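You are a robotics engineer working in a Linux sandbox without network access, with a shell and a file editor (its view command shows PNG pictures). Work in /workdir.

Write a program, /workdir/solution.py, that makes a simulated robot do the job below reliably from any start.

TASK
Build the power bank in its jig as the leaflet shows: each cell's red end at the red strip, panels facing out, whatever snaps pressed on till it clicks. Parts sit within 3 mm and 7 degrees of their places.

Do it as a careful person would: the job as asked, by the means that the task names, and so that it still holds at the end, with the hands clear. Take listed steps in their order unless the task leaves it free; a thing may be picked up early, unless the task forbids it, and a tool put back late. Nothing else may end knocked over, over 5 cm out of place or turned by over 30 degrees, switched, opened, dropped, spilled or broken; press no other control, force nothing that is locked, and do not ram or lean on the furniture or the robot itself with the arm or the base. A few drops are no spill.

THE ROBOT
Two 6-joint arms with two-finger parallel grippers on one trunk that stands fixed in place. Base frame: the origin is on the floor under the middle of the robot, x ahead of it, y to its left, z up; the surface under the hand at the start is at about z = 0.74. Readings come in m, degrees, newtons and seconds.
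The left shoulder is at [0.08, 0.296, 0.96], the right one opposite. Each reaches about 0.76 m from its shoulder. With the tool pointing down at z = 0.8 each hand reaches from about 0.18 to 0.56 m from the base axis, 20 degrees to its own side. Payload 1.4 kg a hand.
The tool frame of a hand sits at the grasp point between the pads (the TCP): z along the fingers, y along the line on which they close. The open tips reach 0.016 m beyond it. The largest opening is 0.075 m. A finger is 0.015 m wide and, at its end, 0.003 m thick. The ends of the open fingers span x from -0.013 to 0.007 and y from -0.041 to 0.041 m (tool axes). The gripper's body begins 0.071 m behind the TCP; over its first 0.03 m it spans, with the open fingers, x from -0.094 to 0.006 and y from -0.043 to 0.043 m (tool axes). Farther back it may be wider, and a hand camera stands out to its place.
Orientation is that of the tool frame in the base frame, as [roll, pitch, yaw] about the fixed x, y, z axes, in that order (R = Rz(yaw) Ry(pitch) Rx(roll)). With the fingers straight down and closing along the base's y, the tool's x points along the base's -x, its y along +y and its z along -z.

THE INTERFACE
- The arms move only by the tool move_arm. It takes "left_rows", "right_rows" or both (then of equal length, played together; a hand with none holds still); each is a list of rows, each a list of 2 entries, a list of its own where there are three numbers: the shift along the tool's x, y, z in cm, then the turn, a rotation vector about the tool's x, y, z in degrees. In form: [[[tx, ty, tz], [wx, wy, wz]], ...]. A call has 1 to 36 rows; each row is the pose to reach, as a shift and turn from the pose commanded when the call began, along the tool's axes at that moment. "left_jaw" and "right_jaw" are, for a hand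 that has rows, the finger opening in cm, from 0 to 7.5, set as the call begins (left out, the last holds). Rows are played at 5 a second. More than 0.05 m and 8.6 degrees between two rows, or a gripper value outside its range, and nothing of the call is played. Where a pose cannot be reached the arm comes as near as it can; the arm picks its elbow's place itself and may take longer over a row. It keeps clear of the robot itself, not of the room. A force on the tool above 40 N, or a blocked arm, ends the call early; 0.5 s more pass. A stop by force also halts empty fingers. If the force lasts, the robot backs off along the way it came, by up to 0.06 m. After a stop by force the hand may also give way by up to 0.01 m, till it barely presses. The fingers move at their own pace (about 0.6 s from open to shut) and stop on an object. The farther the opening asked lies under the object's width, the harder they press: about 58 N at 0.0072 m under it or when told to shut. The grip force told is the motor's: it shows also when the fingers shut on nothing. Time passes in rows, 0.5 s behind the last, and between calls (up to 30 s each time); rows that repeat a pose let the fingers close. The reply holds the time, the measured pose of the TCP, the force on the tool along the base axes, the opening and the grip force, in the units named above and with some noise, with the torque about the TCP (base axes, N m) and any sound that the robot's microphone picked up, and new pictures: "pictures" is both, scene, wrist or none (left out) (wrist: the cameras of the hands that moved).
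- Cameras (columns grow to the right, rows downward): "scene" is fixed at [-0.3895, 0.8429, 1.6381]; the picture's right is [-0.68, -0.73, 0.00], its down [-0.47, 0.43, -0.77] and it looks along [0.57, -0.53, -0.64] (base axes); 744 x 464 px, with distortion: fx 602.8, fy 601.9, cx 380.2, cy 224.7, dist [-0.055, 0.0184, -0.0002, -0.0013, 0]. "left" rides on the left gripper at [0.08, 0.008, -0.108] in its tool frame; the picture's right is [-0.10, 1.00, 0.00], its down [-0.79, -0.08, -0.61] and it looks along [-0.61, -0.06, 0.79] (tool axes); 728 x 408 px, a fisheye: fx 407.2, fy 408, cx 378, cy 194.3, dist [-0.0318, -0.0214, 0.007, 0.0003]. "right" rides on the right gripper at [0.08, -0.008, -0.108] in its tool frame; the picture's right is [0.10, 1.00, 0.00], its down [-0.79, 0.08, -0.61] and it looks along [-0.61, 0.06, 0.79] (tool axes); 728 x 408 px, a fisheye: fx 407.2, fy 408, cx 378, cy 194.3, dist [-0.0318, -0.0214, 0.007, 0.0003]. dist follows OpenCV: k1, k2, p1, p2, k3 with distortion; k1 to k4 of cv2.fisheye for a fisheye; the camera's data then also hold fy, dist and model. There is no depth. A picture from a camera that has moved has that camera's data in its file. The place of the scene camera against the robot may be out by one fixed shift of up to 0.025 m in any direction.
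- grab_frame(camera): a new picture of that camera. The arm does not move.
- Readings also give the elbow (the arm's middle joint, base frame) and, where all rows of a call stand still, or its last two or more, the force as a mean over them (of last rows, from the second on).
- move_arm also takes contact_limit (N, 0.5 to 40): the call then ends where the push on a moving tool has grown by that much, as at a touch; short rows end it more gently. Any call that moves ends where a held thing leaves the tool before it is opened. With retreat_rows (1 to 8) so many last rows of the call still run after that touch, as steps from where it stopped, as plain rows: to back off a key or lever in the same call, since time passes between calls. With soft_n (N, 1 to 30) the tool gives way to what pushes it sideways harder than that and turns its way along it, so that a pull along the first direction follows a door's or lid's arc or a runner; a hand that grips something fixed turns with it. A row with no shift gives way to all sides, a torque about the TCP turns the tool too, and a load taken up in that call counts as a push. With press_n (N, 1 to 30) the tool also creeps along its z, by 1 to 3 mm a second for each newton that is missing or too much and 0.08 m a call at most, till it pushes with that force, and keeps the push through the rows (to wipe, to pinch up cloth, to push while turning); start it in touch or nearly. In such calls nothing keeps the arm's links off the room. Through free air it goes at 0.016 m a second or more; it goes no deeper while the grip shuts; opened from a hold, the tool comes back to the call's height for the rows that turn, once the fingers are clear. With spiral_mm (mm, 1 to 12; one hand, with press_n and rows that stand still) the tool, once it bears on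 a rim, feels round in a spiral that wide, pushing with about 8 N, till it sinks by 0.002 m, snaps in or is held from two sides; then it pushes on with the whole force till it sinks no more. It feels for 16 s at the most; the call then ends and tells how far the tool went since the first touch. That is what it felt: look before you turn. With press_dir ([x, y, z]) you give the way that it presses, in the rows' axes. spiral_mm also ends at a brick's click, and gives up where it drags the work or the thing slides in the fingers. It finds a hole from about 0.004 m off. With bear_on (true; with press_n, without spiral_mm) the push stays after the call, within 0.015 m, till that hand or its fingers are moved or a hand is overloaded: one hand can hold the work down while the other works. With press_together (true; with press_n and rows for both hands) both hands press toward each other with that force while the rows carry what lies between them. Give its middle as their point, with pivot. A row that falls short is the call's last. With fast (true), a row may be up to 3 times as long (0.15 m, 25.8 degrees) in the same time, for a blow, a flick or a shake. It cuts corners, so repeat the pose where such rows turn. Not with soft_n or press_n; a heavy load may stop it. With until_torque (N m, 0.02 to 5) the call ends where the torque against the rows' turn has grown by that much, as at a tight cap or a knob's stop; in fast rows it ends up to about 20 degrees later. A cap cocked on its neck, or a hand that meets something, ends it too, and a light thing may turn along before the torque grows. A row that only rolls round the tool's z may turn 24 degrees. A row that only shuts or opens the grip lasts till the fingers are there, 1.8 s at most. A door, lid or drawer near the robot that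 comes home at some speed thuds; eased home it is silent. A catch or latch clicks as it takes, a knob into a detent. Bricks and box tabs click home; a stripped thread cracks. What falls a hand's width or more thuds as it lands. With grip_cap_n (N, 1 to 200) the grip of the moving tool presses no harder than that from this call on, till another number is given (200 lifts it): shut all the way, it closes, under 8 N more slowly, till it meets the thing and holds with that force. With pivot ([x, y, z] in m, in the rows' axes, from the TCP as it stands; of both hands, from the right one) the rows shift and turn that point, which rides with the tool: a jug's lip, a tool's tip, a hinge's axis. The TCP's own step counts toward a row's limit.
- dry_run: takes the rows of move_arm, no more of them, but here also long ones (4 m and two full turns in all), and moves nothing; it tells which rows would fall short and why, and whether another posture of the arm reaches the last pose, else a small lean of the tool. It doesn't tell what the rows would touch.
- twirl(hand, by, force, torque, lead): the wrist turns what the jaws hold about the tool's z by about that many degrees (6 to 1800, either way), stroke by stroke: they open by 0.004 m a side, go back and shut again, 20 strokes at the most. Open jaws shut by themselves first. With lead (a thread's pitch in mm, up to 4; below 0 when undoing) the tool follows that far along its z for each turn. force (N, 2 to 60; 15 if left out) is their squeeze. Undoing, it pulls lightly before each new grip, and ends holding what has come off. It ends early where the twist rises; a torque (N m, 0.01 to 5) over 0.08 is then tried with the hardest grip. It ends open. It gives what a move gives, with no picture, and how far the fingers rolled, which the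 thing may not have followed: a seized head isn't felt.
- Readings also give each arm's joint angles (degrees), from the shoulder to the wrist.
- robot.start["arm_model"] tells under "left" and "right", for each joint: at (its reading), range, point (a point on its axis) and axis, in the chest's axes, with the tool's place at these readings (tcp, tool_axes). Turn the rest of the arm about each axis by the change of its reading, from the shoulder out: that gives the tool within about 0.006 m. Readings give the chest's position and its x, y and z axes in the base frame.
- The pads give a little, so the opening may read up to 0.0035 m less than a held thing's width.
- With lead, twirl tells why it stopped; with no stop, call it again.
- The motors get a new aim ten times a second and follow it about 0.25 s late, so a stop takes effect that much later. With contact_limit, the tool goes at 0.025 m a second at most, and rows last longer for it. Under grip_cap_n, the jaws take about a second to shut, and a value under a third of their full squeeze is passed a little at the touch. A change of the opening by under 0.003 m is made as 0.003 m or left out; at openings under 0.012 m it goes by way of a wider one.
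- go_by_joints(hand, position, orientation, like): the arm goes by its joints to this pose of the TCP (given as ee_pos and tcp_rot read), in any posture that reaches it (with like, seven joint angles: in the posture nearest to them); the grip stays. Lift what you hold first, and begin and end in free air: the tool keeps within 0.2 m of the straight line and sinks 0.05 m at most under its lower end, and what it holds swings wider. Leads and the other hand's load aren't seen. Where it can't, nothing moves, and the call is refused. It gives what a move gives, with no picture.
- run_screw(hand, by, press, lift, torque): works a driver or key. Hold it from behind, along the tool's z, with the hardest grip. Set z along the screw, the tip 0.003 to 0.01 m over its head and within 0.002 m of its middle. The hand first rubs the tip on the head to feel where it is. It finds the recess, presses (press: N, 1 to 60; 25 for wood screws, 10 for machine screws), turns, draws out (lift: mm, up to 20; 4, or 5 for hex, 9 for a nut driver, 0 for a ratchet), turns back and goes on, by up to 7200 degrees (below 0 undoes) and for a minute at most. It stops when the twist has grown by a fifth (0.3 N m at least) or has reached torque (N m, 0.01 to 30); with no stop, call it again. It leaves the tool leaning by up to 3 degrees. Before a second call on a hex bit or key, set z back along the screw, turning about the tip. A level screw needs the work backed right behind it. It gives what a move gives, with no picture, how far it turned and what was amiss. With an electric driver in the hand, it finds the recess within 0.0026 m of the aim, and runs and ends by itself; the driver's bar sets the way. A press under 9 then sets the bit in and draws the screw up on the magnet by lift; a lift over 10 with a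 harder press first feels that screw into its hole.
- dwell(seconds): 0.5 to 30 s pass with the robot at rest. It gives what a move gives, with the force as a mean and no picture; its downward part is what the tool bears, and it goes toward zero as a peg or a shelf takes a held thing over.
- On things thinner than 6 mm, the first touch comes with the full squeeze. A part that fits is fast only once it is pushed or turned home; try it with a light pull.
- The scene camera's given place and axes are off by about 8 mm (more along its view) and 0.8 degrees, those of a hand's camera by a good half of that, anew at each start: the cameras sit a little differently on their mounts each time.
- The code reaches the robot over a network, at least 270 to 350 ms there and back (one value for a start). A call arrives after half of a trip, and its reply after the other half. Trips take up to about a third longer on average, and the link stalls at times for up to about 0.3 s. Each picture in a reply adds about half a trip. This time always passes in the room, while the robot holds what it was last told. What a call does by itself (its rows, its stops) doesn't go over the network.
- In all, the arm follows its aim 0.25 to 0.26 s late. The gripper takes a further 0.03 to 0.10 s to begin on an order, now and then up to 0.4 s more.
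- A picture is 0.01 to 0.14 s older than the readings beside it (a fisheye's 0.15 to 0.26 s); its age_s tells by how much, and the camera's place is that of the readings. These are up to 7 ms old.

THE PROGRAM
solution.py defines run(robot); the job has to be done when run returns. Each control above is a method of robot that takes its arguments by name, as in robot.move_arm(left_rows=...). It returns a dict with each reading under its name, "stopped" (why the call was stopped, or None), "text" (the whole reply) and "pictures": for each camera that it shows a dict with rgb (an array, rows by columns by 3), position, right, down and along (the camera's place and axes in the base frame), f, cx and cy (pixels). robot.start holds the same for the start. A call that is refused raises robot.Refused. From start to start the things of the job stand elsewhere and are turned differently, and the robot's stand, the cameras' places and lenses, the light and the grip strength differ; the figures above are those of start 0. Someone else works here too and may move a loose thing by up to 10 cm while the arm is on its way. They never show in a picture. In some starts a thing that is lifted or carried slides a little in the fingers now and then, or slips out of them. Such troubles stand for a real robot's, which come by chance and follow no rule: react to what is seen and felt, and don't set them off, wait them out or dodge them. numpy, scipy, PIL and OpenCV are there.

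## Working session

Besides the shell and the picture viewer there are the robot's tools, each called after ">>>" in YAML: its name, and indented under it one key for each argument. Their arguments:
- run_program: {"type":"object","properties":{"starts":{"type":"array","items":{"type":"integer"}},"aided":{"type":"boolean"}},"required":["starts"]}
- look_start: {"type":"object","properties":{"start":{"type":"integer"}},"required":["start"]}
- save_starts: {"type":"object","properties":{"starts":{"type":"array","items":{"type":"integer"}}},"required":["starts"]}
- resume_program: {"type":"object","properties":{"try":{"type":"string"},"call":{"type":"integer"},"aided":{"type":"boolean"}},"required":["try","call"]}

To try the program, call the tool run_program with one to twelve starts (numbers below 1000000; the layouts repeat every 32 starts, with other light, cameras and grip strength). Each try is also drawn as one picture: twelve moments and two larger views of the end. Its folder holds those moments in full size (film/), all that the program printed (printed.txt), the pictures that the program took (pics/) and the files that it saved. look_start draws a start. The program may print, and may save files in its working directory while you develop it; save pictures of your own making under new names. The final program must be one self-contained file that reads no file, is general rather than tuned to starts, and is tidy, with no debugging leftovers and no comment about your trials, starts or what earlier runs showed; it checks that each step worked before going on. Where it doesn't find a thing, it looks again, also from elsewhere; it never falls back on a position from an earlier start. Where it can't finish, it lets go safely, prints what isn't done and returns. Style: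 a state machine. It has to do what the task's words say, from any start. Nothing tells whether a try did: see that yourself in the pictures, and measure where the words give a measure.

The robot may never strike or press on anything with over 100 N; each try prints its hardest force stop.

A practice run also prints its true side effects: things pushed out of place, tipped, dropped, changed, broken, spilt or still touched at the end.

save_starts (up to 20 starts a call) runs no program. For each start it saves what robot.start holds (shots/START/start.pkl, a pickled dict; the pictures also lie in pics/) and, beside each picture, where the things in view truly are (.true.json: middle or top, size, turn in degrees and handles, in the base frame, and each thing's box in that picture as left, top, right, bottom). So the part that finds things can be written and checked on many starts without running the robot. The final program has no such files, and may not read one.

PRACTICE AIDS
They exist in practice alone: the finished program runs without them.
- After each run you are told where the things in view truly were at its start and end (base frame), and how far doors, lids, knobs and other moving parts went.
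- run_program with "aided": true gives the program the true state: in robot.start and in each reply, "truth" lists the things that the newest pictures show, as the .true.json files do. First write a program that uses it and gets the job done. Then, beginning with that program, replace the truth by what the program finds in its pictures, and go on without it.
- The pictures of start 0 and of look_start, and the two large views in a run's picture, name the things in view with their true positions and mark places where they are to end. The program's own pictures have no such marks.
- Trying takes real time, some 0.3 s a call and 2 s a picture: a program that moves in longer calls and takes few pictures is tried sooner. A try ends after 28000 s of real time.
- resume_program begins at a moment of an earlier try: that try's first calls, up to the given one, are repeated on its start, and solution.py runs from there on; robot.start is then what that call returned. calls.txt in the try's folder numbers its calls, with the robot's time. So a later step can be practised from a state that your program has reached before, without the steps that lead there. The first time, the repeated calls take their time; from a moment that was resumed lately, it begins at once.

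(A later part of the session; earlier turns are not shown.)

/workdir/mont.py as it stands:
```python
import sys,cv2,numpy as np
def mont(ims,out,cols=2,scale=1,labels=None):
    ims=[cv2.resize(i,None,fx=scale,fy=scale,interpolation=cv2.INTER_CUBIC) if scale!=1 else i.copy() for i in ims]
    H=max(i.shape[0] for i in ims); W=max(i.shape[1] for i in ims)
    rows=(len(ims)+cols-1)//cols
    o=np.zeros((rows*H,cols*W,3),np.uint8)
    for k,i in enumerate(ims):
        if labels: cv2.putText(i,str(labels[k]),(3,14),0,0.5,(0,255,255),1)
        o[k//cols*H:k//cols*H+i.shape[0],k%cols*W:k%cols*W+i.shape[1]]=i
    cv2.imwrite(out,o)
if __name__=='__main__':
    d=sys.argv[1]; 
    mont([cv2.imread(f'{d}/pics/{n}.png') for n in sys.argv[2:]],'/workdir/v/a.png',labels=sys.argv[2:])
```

View /workdir/v/a.png

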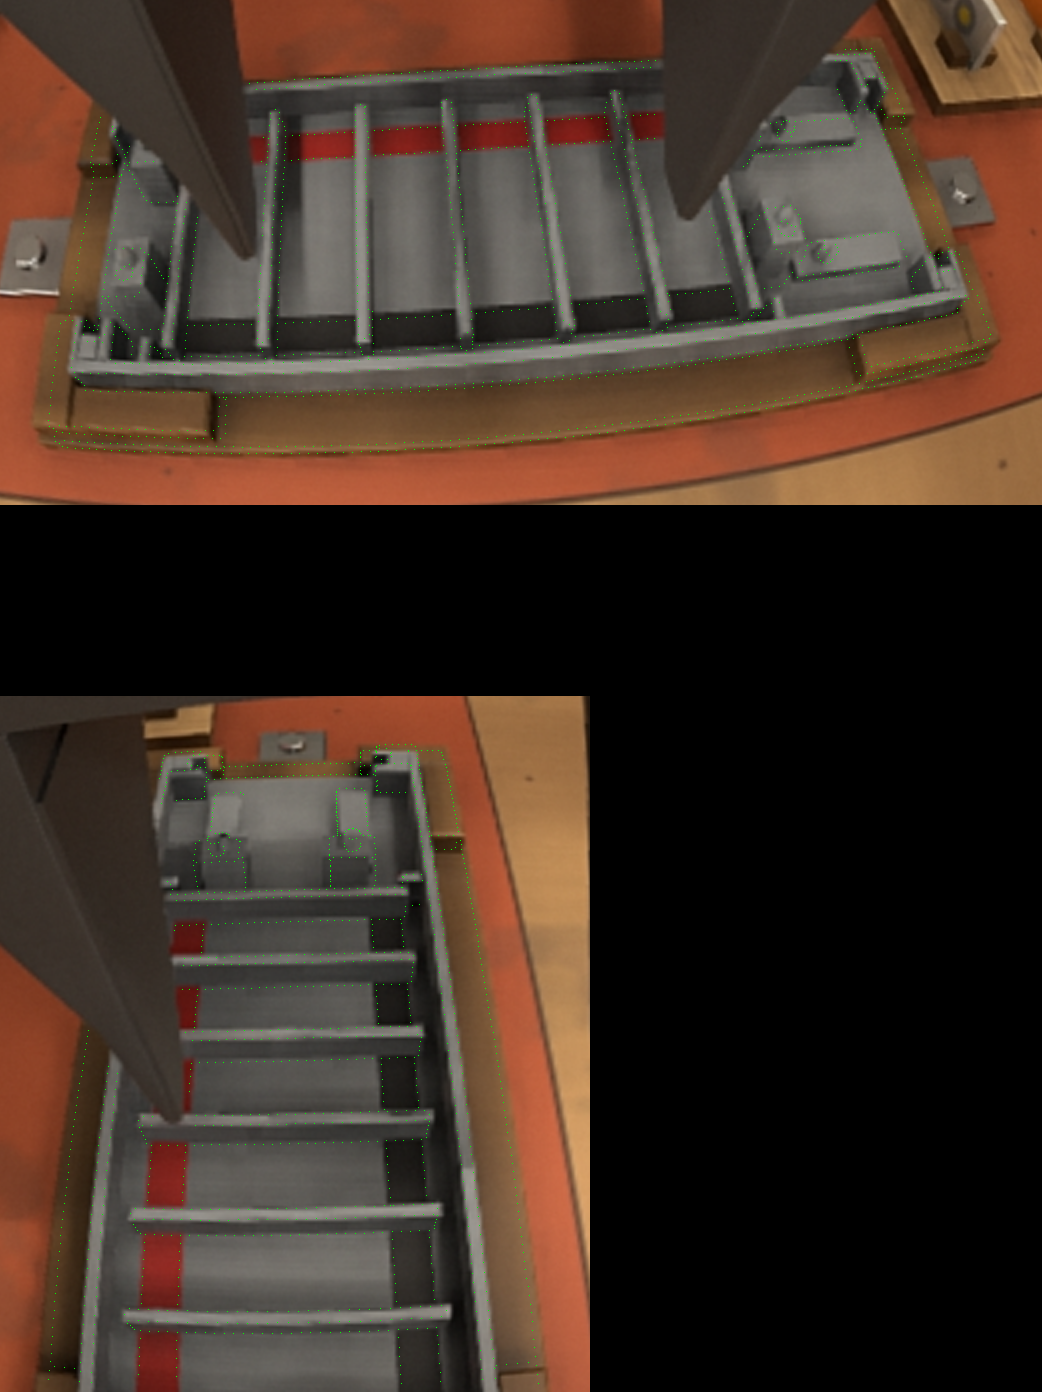

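```bash
cd /workdir && ls && ls src ex runs v | head -100 && cat src/a_geom.py
```

```text
crops.py
dev.py
ex
finger.pkl
fitfinger.py
fithousing.py
hviews.pkl
kin0.py
mont.py
pics
runs
shots
solution.py
src
start0
tr.py
tri.py
v
vis0.py
ex:
base.py
e1.py
e2.py
e3.py
e4.py

runs:
003_start18
004_start18
005_start18
005_start3
006_start8
007_start0
007_start16
007_start25

src:
a_geom.py
b_vision.py
c_hand.py

v:
a.png
b.png
leaf0.png
sc0.png
sc1.png
sc2.png
sc3.png
import cv2
import numpy as np
from scipy.spatial.transform import Rotation

MM = 0.001
DEG = np.pi / 180
TABLE_Z = 0.74
X, Y, Z = np.eye(3)


# ---------------------------------------------------------------- rigid motions

def rot(vector):
    return cv2.Rodrigues(np.asarray(vector, float))[0]


def rotvec(R):
    return Rotation.from_matrix(R).as_rotvec()


def pose(R=None, p=(0, 0, 0)):
    T = np.eye(4)
    if R is not None:
        T[:3, :3] = R
    T[:3, 3] = p
    return T


def shift(x=0.0, y=0.0, z=0.0):
    return pose(None, (x, y, z))


def turn(axis, angle):
    return pose(rot(np.asarray(axis) * angle))


def inv(T):
    return pose(T[:3, :3].T, -T[:3, :3].T @ T[:3, 3])


def apply(T, points):
    return np.asarray(points) @ T[:3, :3].T + T[:3, 3]


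def to_twist(T):
    return np.r_[T[:3, 3], rotvec(T[:3, :3])]


def from_twist(v):
    return pose(rot(v[3:]), v[:3])


def skew(v):
    return np.array([[0, -v[2], v[1]], [v[2], 0, -v[0]], [-v[1], v[0], 0.0]])


def adjoint(T):
    """Carries a small motion given in the frame T over into the frame that T is given in."""
    A = np.zeros((6, 6))
    A[:3, :3] = A[3:, 3:] = T[:3, :3]
    A[:3, 3:] = skew(T[:3, 3]) @ T[:3, :3]
    return A


def spread(mm, degrees):
    """Covariance of a pose from the deviations of its shifts and of its turns."""
    return np.diag(np.r_[np.ones(3) * mm * MM, np.ones(3) * degrees * DEG] ** 2)


def carried(cov, T):
    A = adjoint(T)
    return A @ cov @ A.T


def unit(v):
    return v / np.maximum(np.linalg.norm(v, axis=-1, keepdims=True), 1e-12)


def norm(v):
    return float(np.linalg.norm(v))


def angle_between(a, b):
    return float(np.arccos(np.clip(unit(a) @ unit(b), -1, 1)))


def heading(T):
    return float(np.arctan2(T[1, 0], T[0, 0]))


def wrap(angle):
    return (angle + np.pi) % (2 * np.pi) - np.pi
```

```bash
cd /workdir && cat src/b_vision.py
```

```text
# ---------------------------------------------------------------- pictures and model fitting

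OPPONENT = np.array([[0.33, 0.45, 0.22], [0.9, -0.9, 0.0], [0.35, 0.35, -0.7]], np.float32)
BACKDROP = np.array([175, 115, 70.0])


class Picture:
    """One fisheye picture of a hand's camera."""

    def __init__(self, data):
        self.rgb = np.ascontiguousarray(data["rgb"])
        self.focal = np.array([data["f"], data["fy"]])
        self.centre = np.array([data["cx"], data["cy"]])
        self.dist = data["dist"]
        self.height, self.width = self.rgb.shape[:2]
        self.tones = self.rgb.astype(np.float32) @ OPPONENT.T
        self.hidden = np.zeros((self.height, self.width), np.uint8)

    def bend(self, angle):
        a2, k = angle * angle, self.dist
        return 1 + a2 * (k[0] + a2 * (k[1] + a2 * (k[2] + a2 * k[3])))

    def project(self, points):
        side = np.maximum(np.hypot(points[..., 0], points[..., 1]), 1e-12)
        angle = np.arctan2(side, points[..., 2])
        scale = angle * self.bend(np.minimum(angle, 1.3)) / side
        return points[..., :2] * scale[..., None] * self.focal + self.centre

    def rays(self, pixels):
        xy = (pixels - self.centre) / self.focal
        radius = np.maximum(np.hypot(xy[..., 0], xy[..., 1]), 1e-12)
        angle = radius
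        for _ in range(6):
            angle = radius / self.bend(np.minimum(angle, 1.3))
        return np.concatenate([xy * (np.sin(angle) / radius)[..., None], np.cos(angle)[..., None]], -1)

    def shows(self, pixels, border=4):
        u, v = np.round(pixels[..., 0]).astype(int), np.round(pixels[..., 1]).astype(int)
        inside = (u >= border) & (u < self.width - border) & (v >= border) & (v < self.height - border)
        return inside & (self.hidden[v.clip(0, self.height - 1), u.clip(0, self.width - 1)] == 0)

    def sample(self, image, pixels):
        pixels = pixels.astype(np.float32)
        return cv2.remap(image, pixels[..., 0], pixels[..., 1], cv2.INTER_LINEAR, borderMode=cv2.BORDER_REPLICATE)


class Shape:
    """A rigid thing made of coloured boxes (x0, x1, y0, y1, z0, z1, colour) and
    cylinders (axis, centre, radius, half length, colour), in millimetres."""

    def __init__(self, boxes=(), cylinders=(), step=2.0):
        limits = np.array([b[:6] for b in boxes], float).reshape(-1, 3, 2) * MM
        self.low, self.high = limits.min(2), limits.max(2)
        self.colours = np.array([b[6] for b in boxes], float).reshape(-1, 3)
        self.cylinders = [(a, np.array(c) * MM, r * MM, h * MM, np.array(col, float)) for a, c, r, h, col in cylinders]
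        self.step = step * MM
        points, tangents = [], []
        for low, high in zip(self.low, self.high):
            for a in range(3):
                along = self.stations(low[a], high[a])
                b, c = (a + 1) % 3, (a + 2) % 3
                for vb in {low[b], high[b]} if high[b] - low[b] > 0.1 * MM else {high[b]}:
                    for vc in {low[c], high[c]} if high[c] - low[c] > 0.1 * MM else {high[c]}:
                        p = np.zeros((len(along), 3))
                        p[:, a], p[:, b], p[:, c] = along, vb, vc
                        points.append(p)
                        tangents.append(np.tile(np.eye(3)[a], (len(along), 1)))
        for a, centre, radius, half, _ in self.cylinders:
            u, v, w = np.roll(np.eye(3), -a - 1, 0)
            phi = np.linspace(0, 2 * np.pi, max(12, int(2 * np.pi * radius / self.step)), endpoint=False)[:, None]
            for end in (-half, half) if half > 0.1 * MM else (half,):
                points.append(centre + end * w + radius * (np.cos(phi) * u + np.sin(phi) * v))
                tangents.append(np.cos(phi) * v - np.sin(phi) * u)
        self.points, self.tangents = np.vstack(points), np.vstack(tangents)
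        self.bounds = np.array([self.points.min(0), self.points.max(0)])

    def stations(self, start, end):
        if end - start < 1.8 * MM:
            return np.zeros(0)
        count = max(1, int(round((end - start) / self.step)))
        return start + (np.arange(count) + 0.5) * (end - start) / count

    def edges(self, eye):
        """Points and tangents of all edges, with the outlines of the cylinders as seen from the eye."""
        points, tangents = [self.points], [self.tangents]
        for a, centre, radius, half, _ in self.cylinders:
            w = np.eye(3)[a]
            out = (eye - centre) * (1 - w)
            along = self.stations(-half, half)[:, None]
            if norm(out) > radius:
                c = radius / norm(out)
                for side in (-1, 1):
                    rim = c * unit(out) + side * np.sqrt(1 - c * c) * np.cross(w, unit(out))
                    points.append(centre + radius * rim + along * w)
                    tangents.append(np.tile(w, (len(along), 1)))
        return np.vstack(points), np.vstack(tangents)

    def cast(self, eye, rays):
        """Distance, colour and surface normal where each ray first meets the shape."""
        count = len(rays)
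        depth, colour, normal = np.full(count, np.inf), np.zeros((count, 3)), np.zeros((count, 3))
        slope = 1 / np.where(np.abs(rays) < 1e-9, 1e-9, rays)
        t0, t1 = (self.bounds[0] - MM - eye) * slope, (self.bounds[1] + MM - eye) * slope
        near = np.flatnonzero(np.minimum(t0, t1).max(1) <= np.maximum(t0, t1).min(1))
        if len(self.low) and len(near):
            s = slope[near].astype(np.float32)
            lo, hi = (self.low - eye).astype(np.float32), (self.high - eye).astype(np.float32)
            enter, leave = np.float32(0), np.float32(np.inf)
            for a in range(3):
                t0, t1 = s[:, a, None] * lo[:, a], s[:, a, None] * hi[:, a]
                enter, leave = np.maximum(enter, np.minimum(t0, t1)), np.minimum(leave, np.maximum(t0, t1))
            enter[(enter > leave) | (enter <= 0)] = np.inf
            box = enter.argmin(1)
            depth[near], colour[near] = enter[np.arange(len(near)), box], self.colours[box]
            face = np.minimum(s * lo[box], s * hi[box]).argmax(1)
            normal[near, face] = -np.sign(rays[near, face])
        for a, centre, radius, half, paint in self.cylinders if len(near) else ():
            w = np.eye(3)[a]
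            o, d = (eye - centre) * (1 - w), rays[near] * (1 - w)
            qa, qb = np.maximum((d * d).sum(1), 1e-12), d @ o
            disc = qb * qb - qa * (o @ o - radius * radius)
            root = np.sqrt(np.maximum(disc, 0))
            side_in, side_out = (-qb - root) / qa, (-qb + root) / qa
            t0, t1 = (centre[a] - half - eye[a]) * slope[near, a], (centre[a] + half - eye[a]) * slope[near, a]
            t = np.maximum(side_in, np.minimum(t0, t1))
            hit = (disc > 0) & (t <= np.minimum(side_out, np.maximum(t0, t1))) & (t > 0) & (t < depth[near])
            facing = np.where((t > side_in)[:, None], -np.sign(slope[near, a, None]) * w, (o + t[:, None] * d) / radius)
            depth[near[hit]], colour[near[hit]], normal[near[hit]] = t[hit], paint, facing[hit]
        return depth, colour, normal


def render(bodies, rays, up):
    """Distance, expected colour and body number along rays; bodies are (shape, pose in the camera)."""
    depth, colour, owner = np.full(len(rays), np.inf), np.tile(BACKDROP, (len(rays), 1)), np.full(len(rays), -1)
    for number, (shape, T) in enumerate(bodies):
        t, paint, normal = shape.cast(inv(T)[:3, 3], rays @ T[:3, :3])
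        hit = t < depth
        light = 0.6 + 0.4 * np.maximum(normal[hit] @ (up @ T[:3, :3]), -0.3)
        depth[hit], colour[hit], owner[hit] = t[hit], paint[hit] * light[:, None], number
    return depth, colour, owner


class Edges:
    """Model edges in a picture: where they should be, and how they move with the model's pose."""

    def __init__(self, picture, T, points, tangents):
        seen = apply(T, points)
        self.points, self.seen, self.pixels = points, seen, picture.project(seen)
        step = 1e-5
        grad = np.stack([picture.project(seen + step * T[:3, a]) - self.pixels for a in range(3)], -1) / step
        self.along = unit(np.einsum("nij,nj->ni", grad, tangents))
        self.across = self.along[:, ::-1] * [-1, 1]
        gain = np.einsum("ni,nij->nj", self.across, grad)
        self.jacobian = np.hstack([gain, np.cross(points, gain)])
        self.contrast = np.zeros((len(points), 3))

    def keep(self, chosen):
        for name, value in vars(self).items():
            setattr(self, name, value[chosen])
        return self

    def search(self, picture, reach):
        """Offsets (pixels) and merits of the three best colour steps across each edge."""
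        offsets = np.arange(-reach - 2, reach + 2.1, 0.5)
        line = self.pixels[:, None] + offsets[:, None] * self.across[:, None]
        profile = sum(picture.sample(picture.tones, line + s * self.along[:, None]) for s in (-1.4, 0, 1.4)) / 3
        slope = (profile[:, 3:-1] - profile[:, 1:-3]) / 2 + (profile[:, 4:] - profile[:, :-4]) / 4
        response = np.einsum("nkc,nc->nk", slope, unit(self.contrast))
        before, here, after = response[:, :-2], response[:, 1:-1], response[:, 2:]
        agreement = here / np.maximum(np.linalg.norm(slope[:, 1:-1], axis=2), 1e-6)
        faint = 2.0 + 0.07 * np.linalg.norm(self.contrast, axis=1)[:, None]
        merit = here * here / (here * here + faint * faint) * agreement * agreement
        merit *= (here > before) & (here >= after) & (here > 1.5) & picture.shows(line[:, 3:-3], 2)
        best = np.argsort(-merit, 1)[:, :3]
        fine = 0.25 * (after - before) / np.maximum(2 * here - before - after, 1e-6)
        return np.take_along_axis(offsets[3:-3] + fine.clip(-0.5, 0.5), best, 1), np.take_along_axis(merit, best, 1)


def visible_edges(picture, shape, T, up, others=(), limit=900):
    """The edges of a shape at the pose T (in the camera) that the picture should show."""
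    points, tangents = shape.edges(inv(T)[:3, 3])
    seen = apply(T, points)
    chosen = picture.shows(picture.project(seen)) & (np.abs((unit(seen) * (tangents @ T[:3, :3].T)).sum(1)) < 0.95)
    points, tangents, seen = points[chosen], tangents[chosen], seen[chosen]
    bodies = [(shape, T)] + list(others)
    clear = render(bodies, unit(seen), up)[0] > np.linalg.norm(seen, axis=1) - 0.4 * MM
    edges = Edges(picture, T, points[clear], tangents[clear])
    sides = [render(bodies, picture.rays(edges.pixels + s * edges.across), up) for s in (-1.6, -0.3, 0.3, 1.6)]
    edges.contrast = (sides[2][1] - sides[1][1]) @ OPPONENT.T
    wide = (sides[3][1] - sides[0][1]) @ OPPONENT.T
    strength = np.linalg.norm(edges.contrast, axis=1)
    lone = np.linalg.norm(wide - edges.contrast, axis=1) < 0.6 * strength
    own = (sides[1][2] == 0) | (sides[2][2] == 0)
    good = np.flatnonzero((strength > 14) & lone & own)
    return edges.keep(good[np.linspace(0, len(good) - 1, min(limit, len(good))).astype(int)])


def align(jacobian, offsets, merits, information, pull, start, widths):
    """The small motion that best lays the edges on the steps found, held by a Gaussian prior."""
    motion = start
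    for width in widths:
        miss = offsets - (jacobian @ motion)[:, None]
        likeness = merits * np.exp(-0.5 * (miss / width) ** 2)
        share = likeness / (likeness.sum(1, keepdims=True) + 0.08)
        noise = max(1.0, 1.5 * width) ** 2
        hessian = information + (jacobian.T * (share.sum(1) / noise)) @ jacobian
        motion = np.linalg.solve(hessian, information @ pull + jacobian.T @ (share * offsets).sum(1) / noise)
    miss = offsets - (jacobian @ motion)[:, None]
    match = (merits * np.exp(-0.5 * (miss / 0.9) ** 2)).max(1)
    return motion, hessian, match


class Fit:
    """A fitted pose in the camera, its covariance in its own frame, and how well the picture bears it out."""

    def __init__(self, T, cov, score=0.0, count=0, cost=0.0):
        self.T, self.cov, self.score, self.count, self.cost = T, cov, score, count, cost

    @property
    def merit(self):
        return self.score * self.count / (self.count + 12) - 0.004 * self.cost


def fit_edges(picture, edges_at, prior, cov, rivals=3):
    """Finds the pose near the prior at which the edges given by edges_at(pose) match the picture."""
    information = np.linalg.inv(cov)
    edges = edges_at(prior)
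    if len(edges.points) < 8:
        return Fit(prior, cov)
    blur = np.sqrt(np.einsum("ni,ij,nj->n", edges.jacobian, cov, edges.jacobian))
    reach = int(np.clip(3 * np.percentile(blur, 80) + 3, 5, 45))
    offsets, merits = edges.search(picture, reach)
    few = np.linspace(0, len(offsets) - 1, min(len(offsets), 200)).astype(int)
    width = max(1.5, reach / 10)
    grid = np.arange(-reach - 1, reach + 2)
    table = (merits[few, :, None] * np.exp(-0.5 * ((offsets[few, :, None] - grid) / width) ** 2)).max(1)
    draws = np.random.default_rng(0).normal(size=(3000, 6)) * np.linspace(0, 1.5, 3000)[:, None] ** 0.3
    motions = draws @ np.linalg.cholesky(cov).T
    moved = motions @ edges.jacobian[few].T
    votes = table[np.arange(len(few)), np.round(moved + reach + 1).astype(int).clip(0, len(grid) - 1)].mean(1)
    votes -= 0.002 * (draws * draws).sum(1)
    trials = []
    for _ in range(8):
        top = votes.argmax()
        motion, _, match = align(edges.jacobian[few], offsets[few], merits[few], information, np.zeros(6),
                                 motions[top], (1.5 * width, width, width, 1.3, 1.0))
        trials.append((match.mean() - 0.002 * motion @ information @ motion, motion))
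        votes[np.abs(moved - moved[top]).mean(1) < 1.2 * width] = -np.inf
    fits, tried = [], []
    trials.sort(key=lambda trial: -trial[0])
    for vote, motion in trials:
        fresh = all(np.abs(edges.jacobian @ (motion - other)).mean() > 1.2 for other in tried)
        if fresh and len(tried) < rivals and vote > trials[0][0] - 0.12:
            tried.append(motion)
            fits.append(refine_edges(picture, edges_at, prior, cov, prior @ from_twist(motion)))
    return max(fits, key=lambda f: f.merit)


def refine_edges(picture, edges_at, prior, cov, T):
    information = np.linalg.inv(cov)
    fit = Fit(prior, cov)
    for reach, widths in ((6, (2.5, 1.8, 1.3, 1.0)), (4, (1.3, 1.0, 0.8, 0.8)), (4, (1.0, 0.8, 0.8))):
        edges = edges_at(T)
        if len(edges.points) < 8:
            return Fit(prior, cov)
        offsets, merits = edges.search(picture, reach)
        motion, hessian, match = align(edges.jacobian, offsets, merits, information, to_twist(inv(T) @ prior),
                                       np.zeros(6), widths)
        T = T @ from_twist(motion)
        away = to_twist(inv(prior) @ T)
        weight = np.minimum(np.linalg.norm(edges.contrast, axis=1), 70)
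        fit = Fit(T, np.linalg.inv(hessian), match @ weight / weight.sum(), len(match), away @ information @ away)
        if reach == 4 and np.abs(edges.jacobian @ motion).mean() < 0.25:
            break
    return fit


def fit_shape(picture, shape, prior, cov, up, others=(), rivals=3):
    return fit_edges(picture, lambda T: visible_edges(picture, shape, T, up, others), prior, cov, rivals)
```

```bash
cd /workdir && cat src/c_hand.py dev.py fithousing.py
```

```text
# ---------------------------------------------------------------- the hand as its camera sees it

SIDE = {"left": 1, "right": -1}
TIP = 16 * MM
# Outlines of a finger in the tool's axes (mm); y counts outward from the pad.
FINGER_OUTER = np.array([(6.6, 3.1, 13.8), (6.6, 4.45, 5.8), (6.4, 6.45, -4.4), (7.0, 7.6, -13.3), (6.6, 12.85, -24.2),
                         (6.7, 16.8, -34.2), (6.6, 21.0, -43.8), (6.3, 24.3, -51.5)]) * MM
FINGER_BACK = np.array([(-5.2, 0, 15.0), (-16.9, 0, 2.0), (-26.0, 0.1, -11.3), (-38.8, 0.1, -32.0)]) * MM
FINGER_SOLE = np.array([(4.0, 0, 15.7), (-3.0, 0, 15.7)]) * MM
FINGER_END = np.array([(6.1, 0.6, 15.7), (6.1, 1.8, 15.9)]) * MM
FINGER_SLIDE = np.array([(7.3, -32, -63.7), (7.3, -12, -63.7)]) * MM


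def nominal_mount(hand):
    s = SIDE[hand]
    u, _, v = np.linalg.svd([[-0.0975 * s, -0.787, -0.609], [0.9952, -0.0772 * s, -0.0596 * s], [0, -0.612, 0.791]])
    return pose(u @ v, (0.08, 0.008 * s, -0.108))


def on_finger(points, side, opening):
    return (np.asarray(points) + [0, opening / 2, 0]) * [1, side, 1]


def finger_edges(picture, T, hand, opening):
    lines = [(FINGER_SLIDE, SIDE[hand], -1)]
    for side in (-1, 1):
        lines += [(FINGER_OUTER, side, -1), (FINGER_END, side, -1)]
        if opening > 0.04:
            lines += [(FINGER_BACK, side, 1), (FINGER_SOLE, side, 1)]
    points, tangents, signs = [], [], []
    for line, side, sign in lines[opening < 0.04:]:
        corners = on_finger(line, side, opening)
        for a, b in zip(corners, corners[1:]):
            count = max(3, int(norm(b - a) / (1.5 * MM)))
            points += [a + (b - a) * (i + 0.5) / count for i in range(count)]
            tangents += [unit(b - a)] * count
            signs += [sign * side] * count
    edges = Edges(picture, T, np.array(points), np.array(tangents))
    edges.contrast = np.outer(signs, OPPONENT @ [110.0, 60.0, 25.0])
    return edges.keep(picture.shows(edges.pixels))


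def hide_fingers(picture, T, hand, opening):
    """Marks the pixels that the fingers and their slides cover; T is the tool's pose in the camera."""
    mask = np.zeros_like(picture.hidden)
    base = np.array([(7, 26.5, -54), (7, 26.5, -72), (-30, 26.5, -75), (-60, 0, -72), (7, 0, -72)]) * MM
    sole = np.array([(6.8, 0, 16), (6.8, 2.6, 16), (-5, 2.6, 16)]) * MM
    blocks = []
    for side in (-1, 1):
        rings = np.vstack([sole, FINGER_BACK[:2], FINGER_OUTER[:4], [(0.0066, 0, -0.0133)], FINGER_BACK[2:3]])
        shank = np.vstack([FINGER_OUTER[3:], [(0.0066, 0, -0.0133)], FINGER_BACK[2:], base])
        blocks += [on_finger(rings[:7], side, opening), on_finger(rings[4:], side, opening), on_finger(shank, side, opening)]
    slide = np.array([(7.5, y, z) for y in (-36, 26) for z in (-63, -90)]) * MM
    rail = np.array([(x, y, z) for x, z in ((-1, -71), (7, -100)) for y in (-45, 45)]) * MM
    for block in blocks + [on_finger(slide, SIDE[hand], opening), rail]:
        lines = block[:, None, None] + np.linspace(0, 1, 5)[:, None] * (block[None, :, None] - block[:, None, None])
        pixels = picture.project(apply(T, lines.reshape(-1, 3)))
        cv2.fillConvexPoly(mask, cv2.convexHull(np.round(pixels).astype(np.int32)), 1)
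    picture.hidden = cv2.dilate(mask, cv2.getStructuringElement(cv2.MORPH_ELLIPSE, (5, 5)))


def find_mount(hand, pictures):
    """The camera's true pose on the tool, from pictures of the fingers at given openings."""
    nominal = nominal_mount(hand)
    T, cov = inv(nominal), carried(spread([3.5, 3.5, 6], 0.35), nominal)
    for picture, opening in pictures:
        fit = fit_edges(picture, lambda at: finger_edges(picture, at, hand, opening), T, cov)
        T, cov = fit.T, fit.cov
    return inv(T), fit.score
import sys,glob,pickle,time,os,json
_src=''.join(open(f).read() for f in sorted(glob.glob('/workdir/src/*.py')))
open('/tmp/_all.py','w').write(_src)
exec(compile(_src,'/tmp/_all.py','exec'))
from mont import mont
np.set_printoptions(precision=4, suppress=True, linewidth=170)
def camT(p): 
    R=np.stack([p['right'],p['down'],p['along']],1); u,_,v=np.linalg.svd(R); return pose(u@v,p['position'])
def meas(r,h): return pose(Rotation.from_euler('xyz',r[h+'_tcp_rot'],degrees=True).as_matrix(),r[h+'_ee_pos'])
def pics(run):
    L=pickle.load(open(f'/workdir/runs/{run}/log.pkl','rb')); o=[]
    last=None
    for r in L:
        if 'left_ee_pos' in r: last=r
        for c,p in (r.get('pictures') or {}).items():
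            p['cam']=c; p['tag']=r.get('tag','start'); p['r']=last; p['truth']=r.get('truth'); o.append(p)
    return o
def overlay(pic,edge_sets,s=2,crop=None,gain=1.0,flip=True,pad=25):
    im=np.clip(pic.rgb[...,::-1].astype(np.float32)*gain,0,255).astype(np.uint8)
    im=cv2.resize(im,None,fx=s,fy=s,interpolation=cv2.INTER_CUBIC)
    cols=[(0,255,0),(255,255,0),(255,0,255),(0,255,255)]
    allp=[]
    for k,e in enumerate(edge_sets):
        px=e if isinstance(e,np.ndarray) else e.pixels
        allp.append(px)
        for u,v in px:
            x,y=int(round((u+.5)*s-.5)),int(round((v+.5)*s-.5))
            im[max(y,0):y+(1 if s<2.5 else 2),max(x,0):x+(1 if s<2.5 else 2)]=cols[k%4]
    if crop is True:
        a=np.vstack(allp); lo=np.maximum(a.min(0)-pad,0); hi=a.max(0)+pad
        crop=(lo[0],hi[0],lo[1],hi[1])
    if crop is not None: im=im[int(crop[2]*s):int(crop[3]*s),int(crop[0]*s):int(crop[1]*s)]
    return np.ascontiguousarray(im[::-1,::-1] if flip else im)
from functools import lru_cache
@lru_cache(5)
def load(run):
    """pictures with calibrated mounts and masks"""
    P=pics(run); mounts={}
    for h in SIDE:
        l=[(Picture(p),p['r'][h+'_width']) for p in P if p['cam']==h and (p['tag'] in('jaw 4.5','jaw 7.5') or p['tag']=='start')]
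        mounts[h]=find_mount(h,l)[0]
    for p in P:
        h=p['cam']
        if h in SIDE:
            p['mount']=mounts[h]; p['C']=meas(p['r'],h)@mounts[h]
    return P
def getpic(p):
    pic=Picture(p); hide_fingers(pic,inv(p['mount']),p['cam'],p['r'][p['cam']+'_width']); return pic
def fitparams(make,par,free,views,iters=6,sig=3.0,cov=None,wd0=3,others=lambda i,T:()):
    """views: list of [pic,T,up,prior,cov]"""
    from scipy.spatial import cKDTree
    par=dict(par); p0=dict(par)
    for it in range(iters):
        S=make(par); Sd=[make({**par,k:par[k]+1e-4}) for k in free]; n=len(free); N=n+6*len(views)
        H=np.zeros((N,N)); b=np.zeros(N); sc=[]
        for i,v in enumerate(views):
            pic,T,up,pr,cv=v; I=np.linalg.inv(cv); sl=slice(n+6*i,n+6*i+6); H[sl,sl]+=I; b[sl]+=I@to_twist(inv(T)@pr)
            e=visible_edges(pic,S,T,up,others(i,T),limit=3000)
            if len(e.points)<8: continue
            eye=inv(T)[:3,3]; A=S.edges(eye)[0]; idx=cKDTree(A).query(e.points)[1]
            Jp=np.zeros((len(idx),n))
            for k,s in enumerate(Sd):
                B=s.edges(eye)[0]
                if len(B)==len(A): Jp[:,k]=((B-A)[idx]*e.jacobian[:,:3]).sum(1)/1e-4
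            wd=max(0.8,wd0*0.7**it); o,m=e.search(pic,int(3*wd+2))
            lk=m*np.exp(-.5*(o/wd)**2); sh=lk/(lk.sum(1,keepdims=True)+.08)
            J=np.hstack([Jp,e.jacobian]); ix=np.r_[np.arange(n),np.arange(sl.start,sl.stop)]
            H[np.ix_(ix,ix)]+=(J.T*sh.sum(1))@J; b[ix]+=J.T@(sh*o).sum(1); sc.append((m*np.exp(-.5*(o/.9)**2)).max(1).mean())
        for k,f in enumerate(free): H[k,k]+=1/sig**2; b[k]+=(p0[f]-par[f])/sig**2
        x=np.linalg.solve(H,b)
        for k,f in enumerate(free): par[f]+=x[k]
        for i,v in enumerate(views): v[1]=v[1]@from_twist(x[n+6*i:n+6*i+6])
    sd=np.sqrt(np.diag(np.linalg.inv(H)))
    print('score',round(np.mean(sc),3),round(np.min(sc),3),' '.join(f'{f}={par[f]:.2f}'+(f'(±{sd[k]:.1f})' if sd[k]>0.15 else '') for k,f in enumerate(free)))
    return par
from dev import *
GREY=(150,152,152); FLOOR=(118,120,120); BROWN=(135,92,48); PLATE=(118,82,45)
par=dict(L=108,W=40,wi=37.6,zb=6,zf=9,zw=21,zr=19,rx=-20,rp=22,rt=1.2,ry=32,s0=23,s1=31,px=-20,pd=75,py=18,pa=4.2,pb=6,zp=27,pr=2,ph=4.5,
  sx=-20,sd=71,st=1.1,sy=31.5,zs=19,r0=64,r1=97,ra=14.5,rb=23.5,zl=12,bx=72,by=19,bh=4,br=2,g0=106,g1=100.5,g2=98.3,gy=27.5,gz=21,gi=32,gk=20,
  JL=118,JW=52,c0=109,c1=117,cy0=23,cy1=50,d0=41,d1=50,dx=75,zc=12)
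def make(p):
    g=type('P',(),p); B=[];C=[]
    B.append((-g.L,g.L,-g.W,g.W,g.zb,g.zf,FLOOR)); B.append((-g.JL,g.JL,-g.JW,g.JW,0,g.zb,PLATE))
    B.append((g.rx-3*g.rp,g.rx+3*g.rp,g.s0,g.s1,g.zf,g.zf+.05,(160,25,25))); B.append((g.rx-3*g.rp,g.rx+3*g.rp,-g.s0,-g.s1,g.zf,g.zf+.05,(42,42,42)))
    for i in range(-3,4): B.append((g.rx+i*g.rp-g.rt,g.rx+i*g.rp+g.rt,-g.ry,g.ry,g.zf,g.zr,GREY))
    for s in (-1,1):
        B.append((-g.L,g.L,s*g.wi,s*g.W,g.zb,g.zw,GREY))
        B.append((g.r0,g.r1,s*g.ra,s*g.rb,g.zf,g.zl,(135,137,137)))
        C.append((2,(g.bx,s*g.by,g.zl+g.bh/2),g.br,g.bh/2,GREY))
        for e in (-1,1):
            x=g.px+e*g.pd; B.append((x-g.pa,x+g.pa,s*g.py-g.pb,s*g.py+g.pb,g.zf,g.zp,GREY)); C.append((2,(x,s*g.py,g.zp+g.ph/2),g.pr,g.ph/2,GREY))
            x=g.sx+e*g.sd; B.append((x-g.st,x+g.st,s*g.sy,s*g.wi,g.zf,g.zs,GREY))
            B.append((e*g.g0,e*g.L,s*g.gy,s*g.wi,g.zf,g.gz,GREY)); B.append((e*g.g1,e*g.g2,s*g.gy,s*g.wi,g.zf,g.gz,GREY)); B.append((e*g.g0,e*g.g1,s*g.gi,s*g.wi,g.zf,g.gk,GREY))
            B.append((e*g.c0,e*g.c1,s*g.cy0,s*g.cy1,g.zb,g.zc,BROWN)); B.append((e*g.dx,e*g.c0,s*g.d0,s*g.d1,g.zb,g.zc,BROWN))
    return Shape(B,C)
if __name__=='__main__':
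    P=[p for p in load('006_start8') if p['tag'].startswith('h ')]
    H=pose(rot(Z*-91.5*DEG),[0.415,0.076,0.74]); S=make(par); views=[]
    for p in P:
        pic=getpic(p); T=inv(p['C'])@H; up=p['C'][2,:3]
        cov=carried(spread(4,2),inv(T)@inv(p['mount']))+spread(3,0.5); t=time.time()
        f=fit_shape(pic,S,T,cov,up); views.append([pic,f.T,up,T,cov])
        print(p['tag'],round(f.score,2),f.count,(to_twist(inv(H)@p['C']@f.T)*[1e3,1e3,1e3,57.3,57.3,57.3]).round(1),round(time.time()-t,2))
    pickle.dump([v[1:] for v in views],open('hviews.pkl','wb'))
    mont([overlay(v[0],[visible_edges(v[0],S,v[1],v[2],limit=3000)],2,True) for v in (views[12],views[16])],'v/a.png',1)
```

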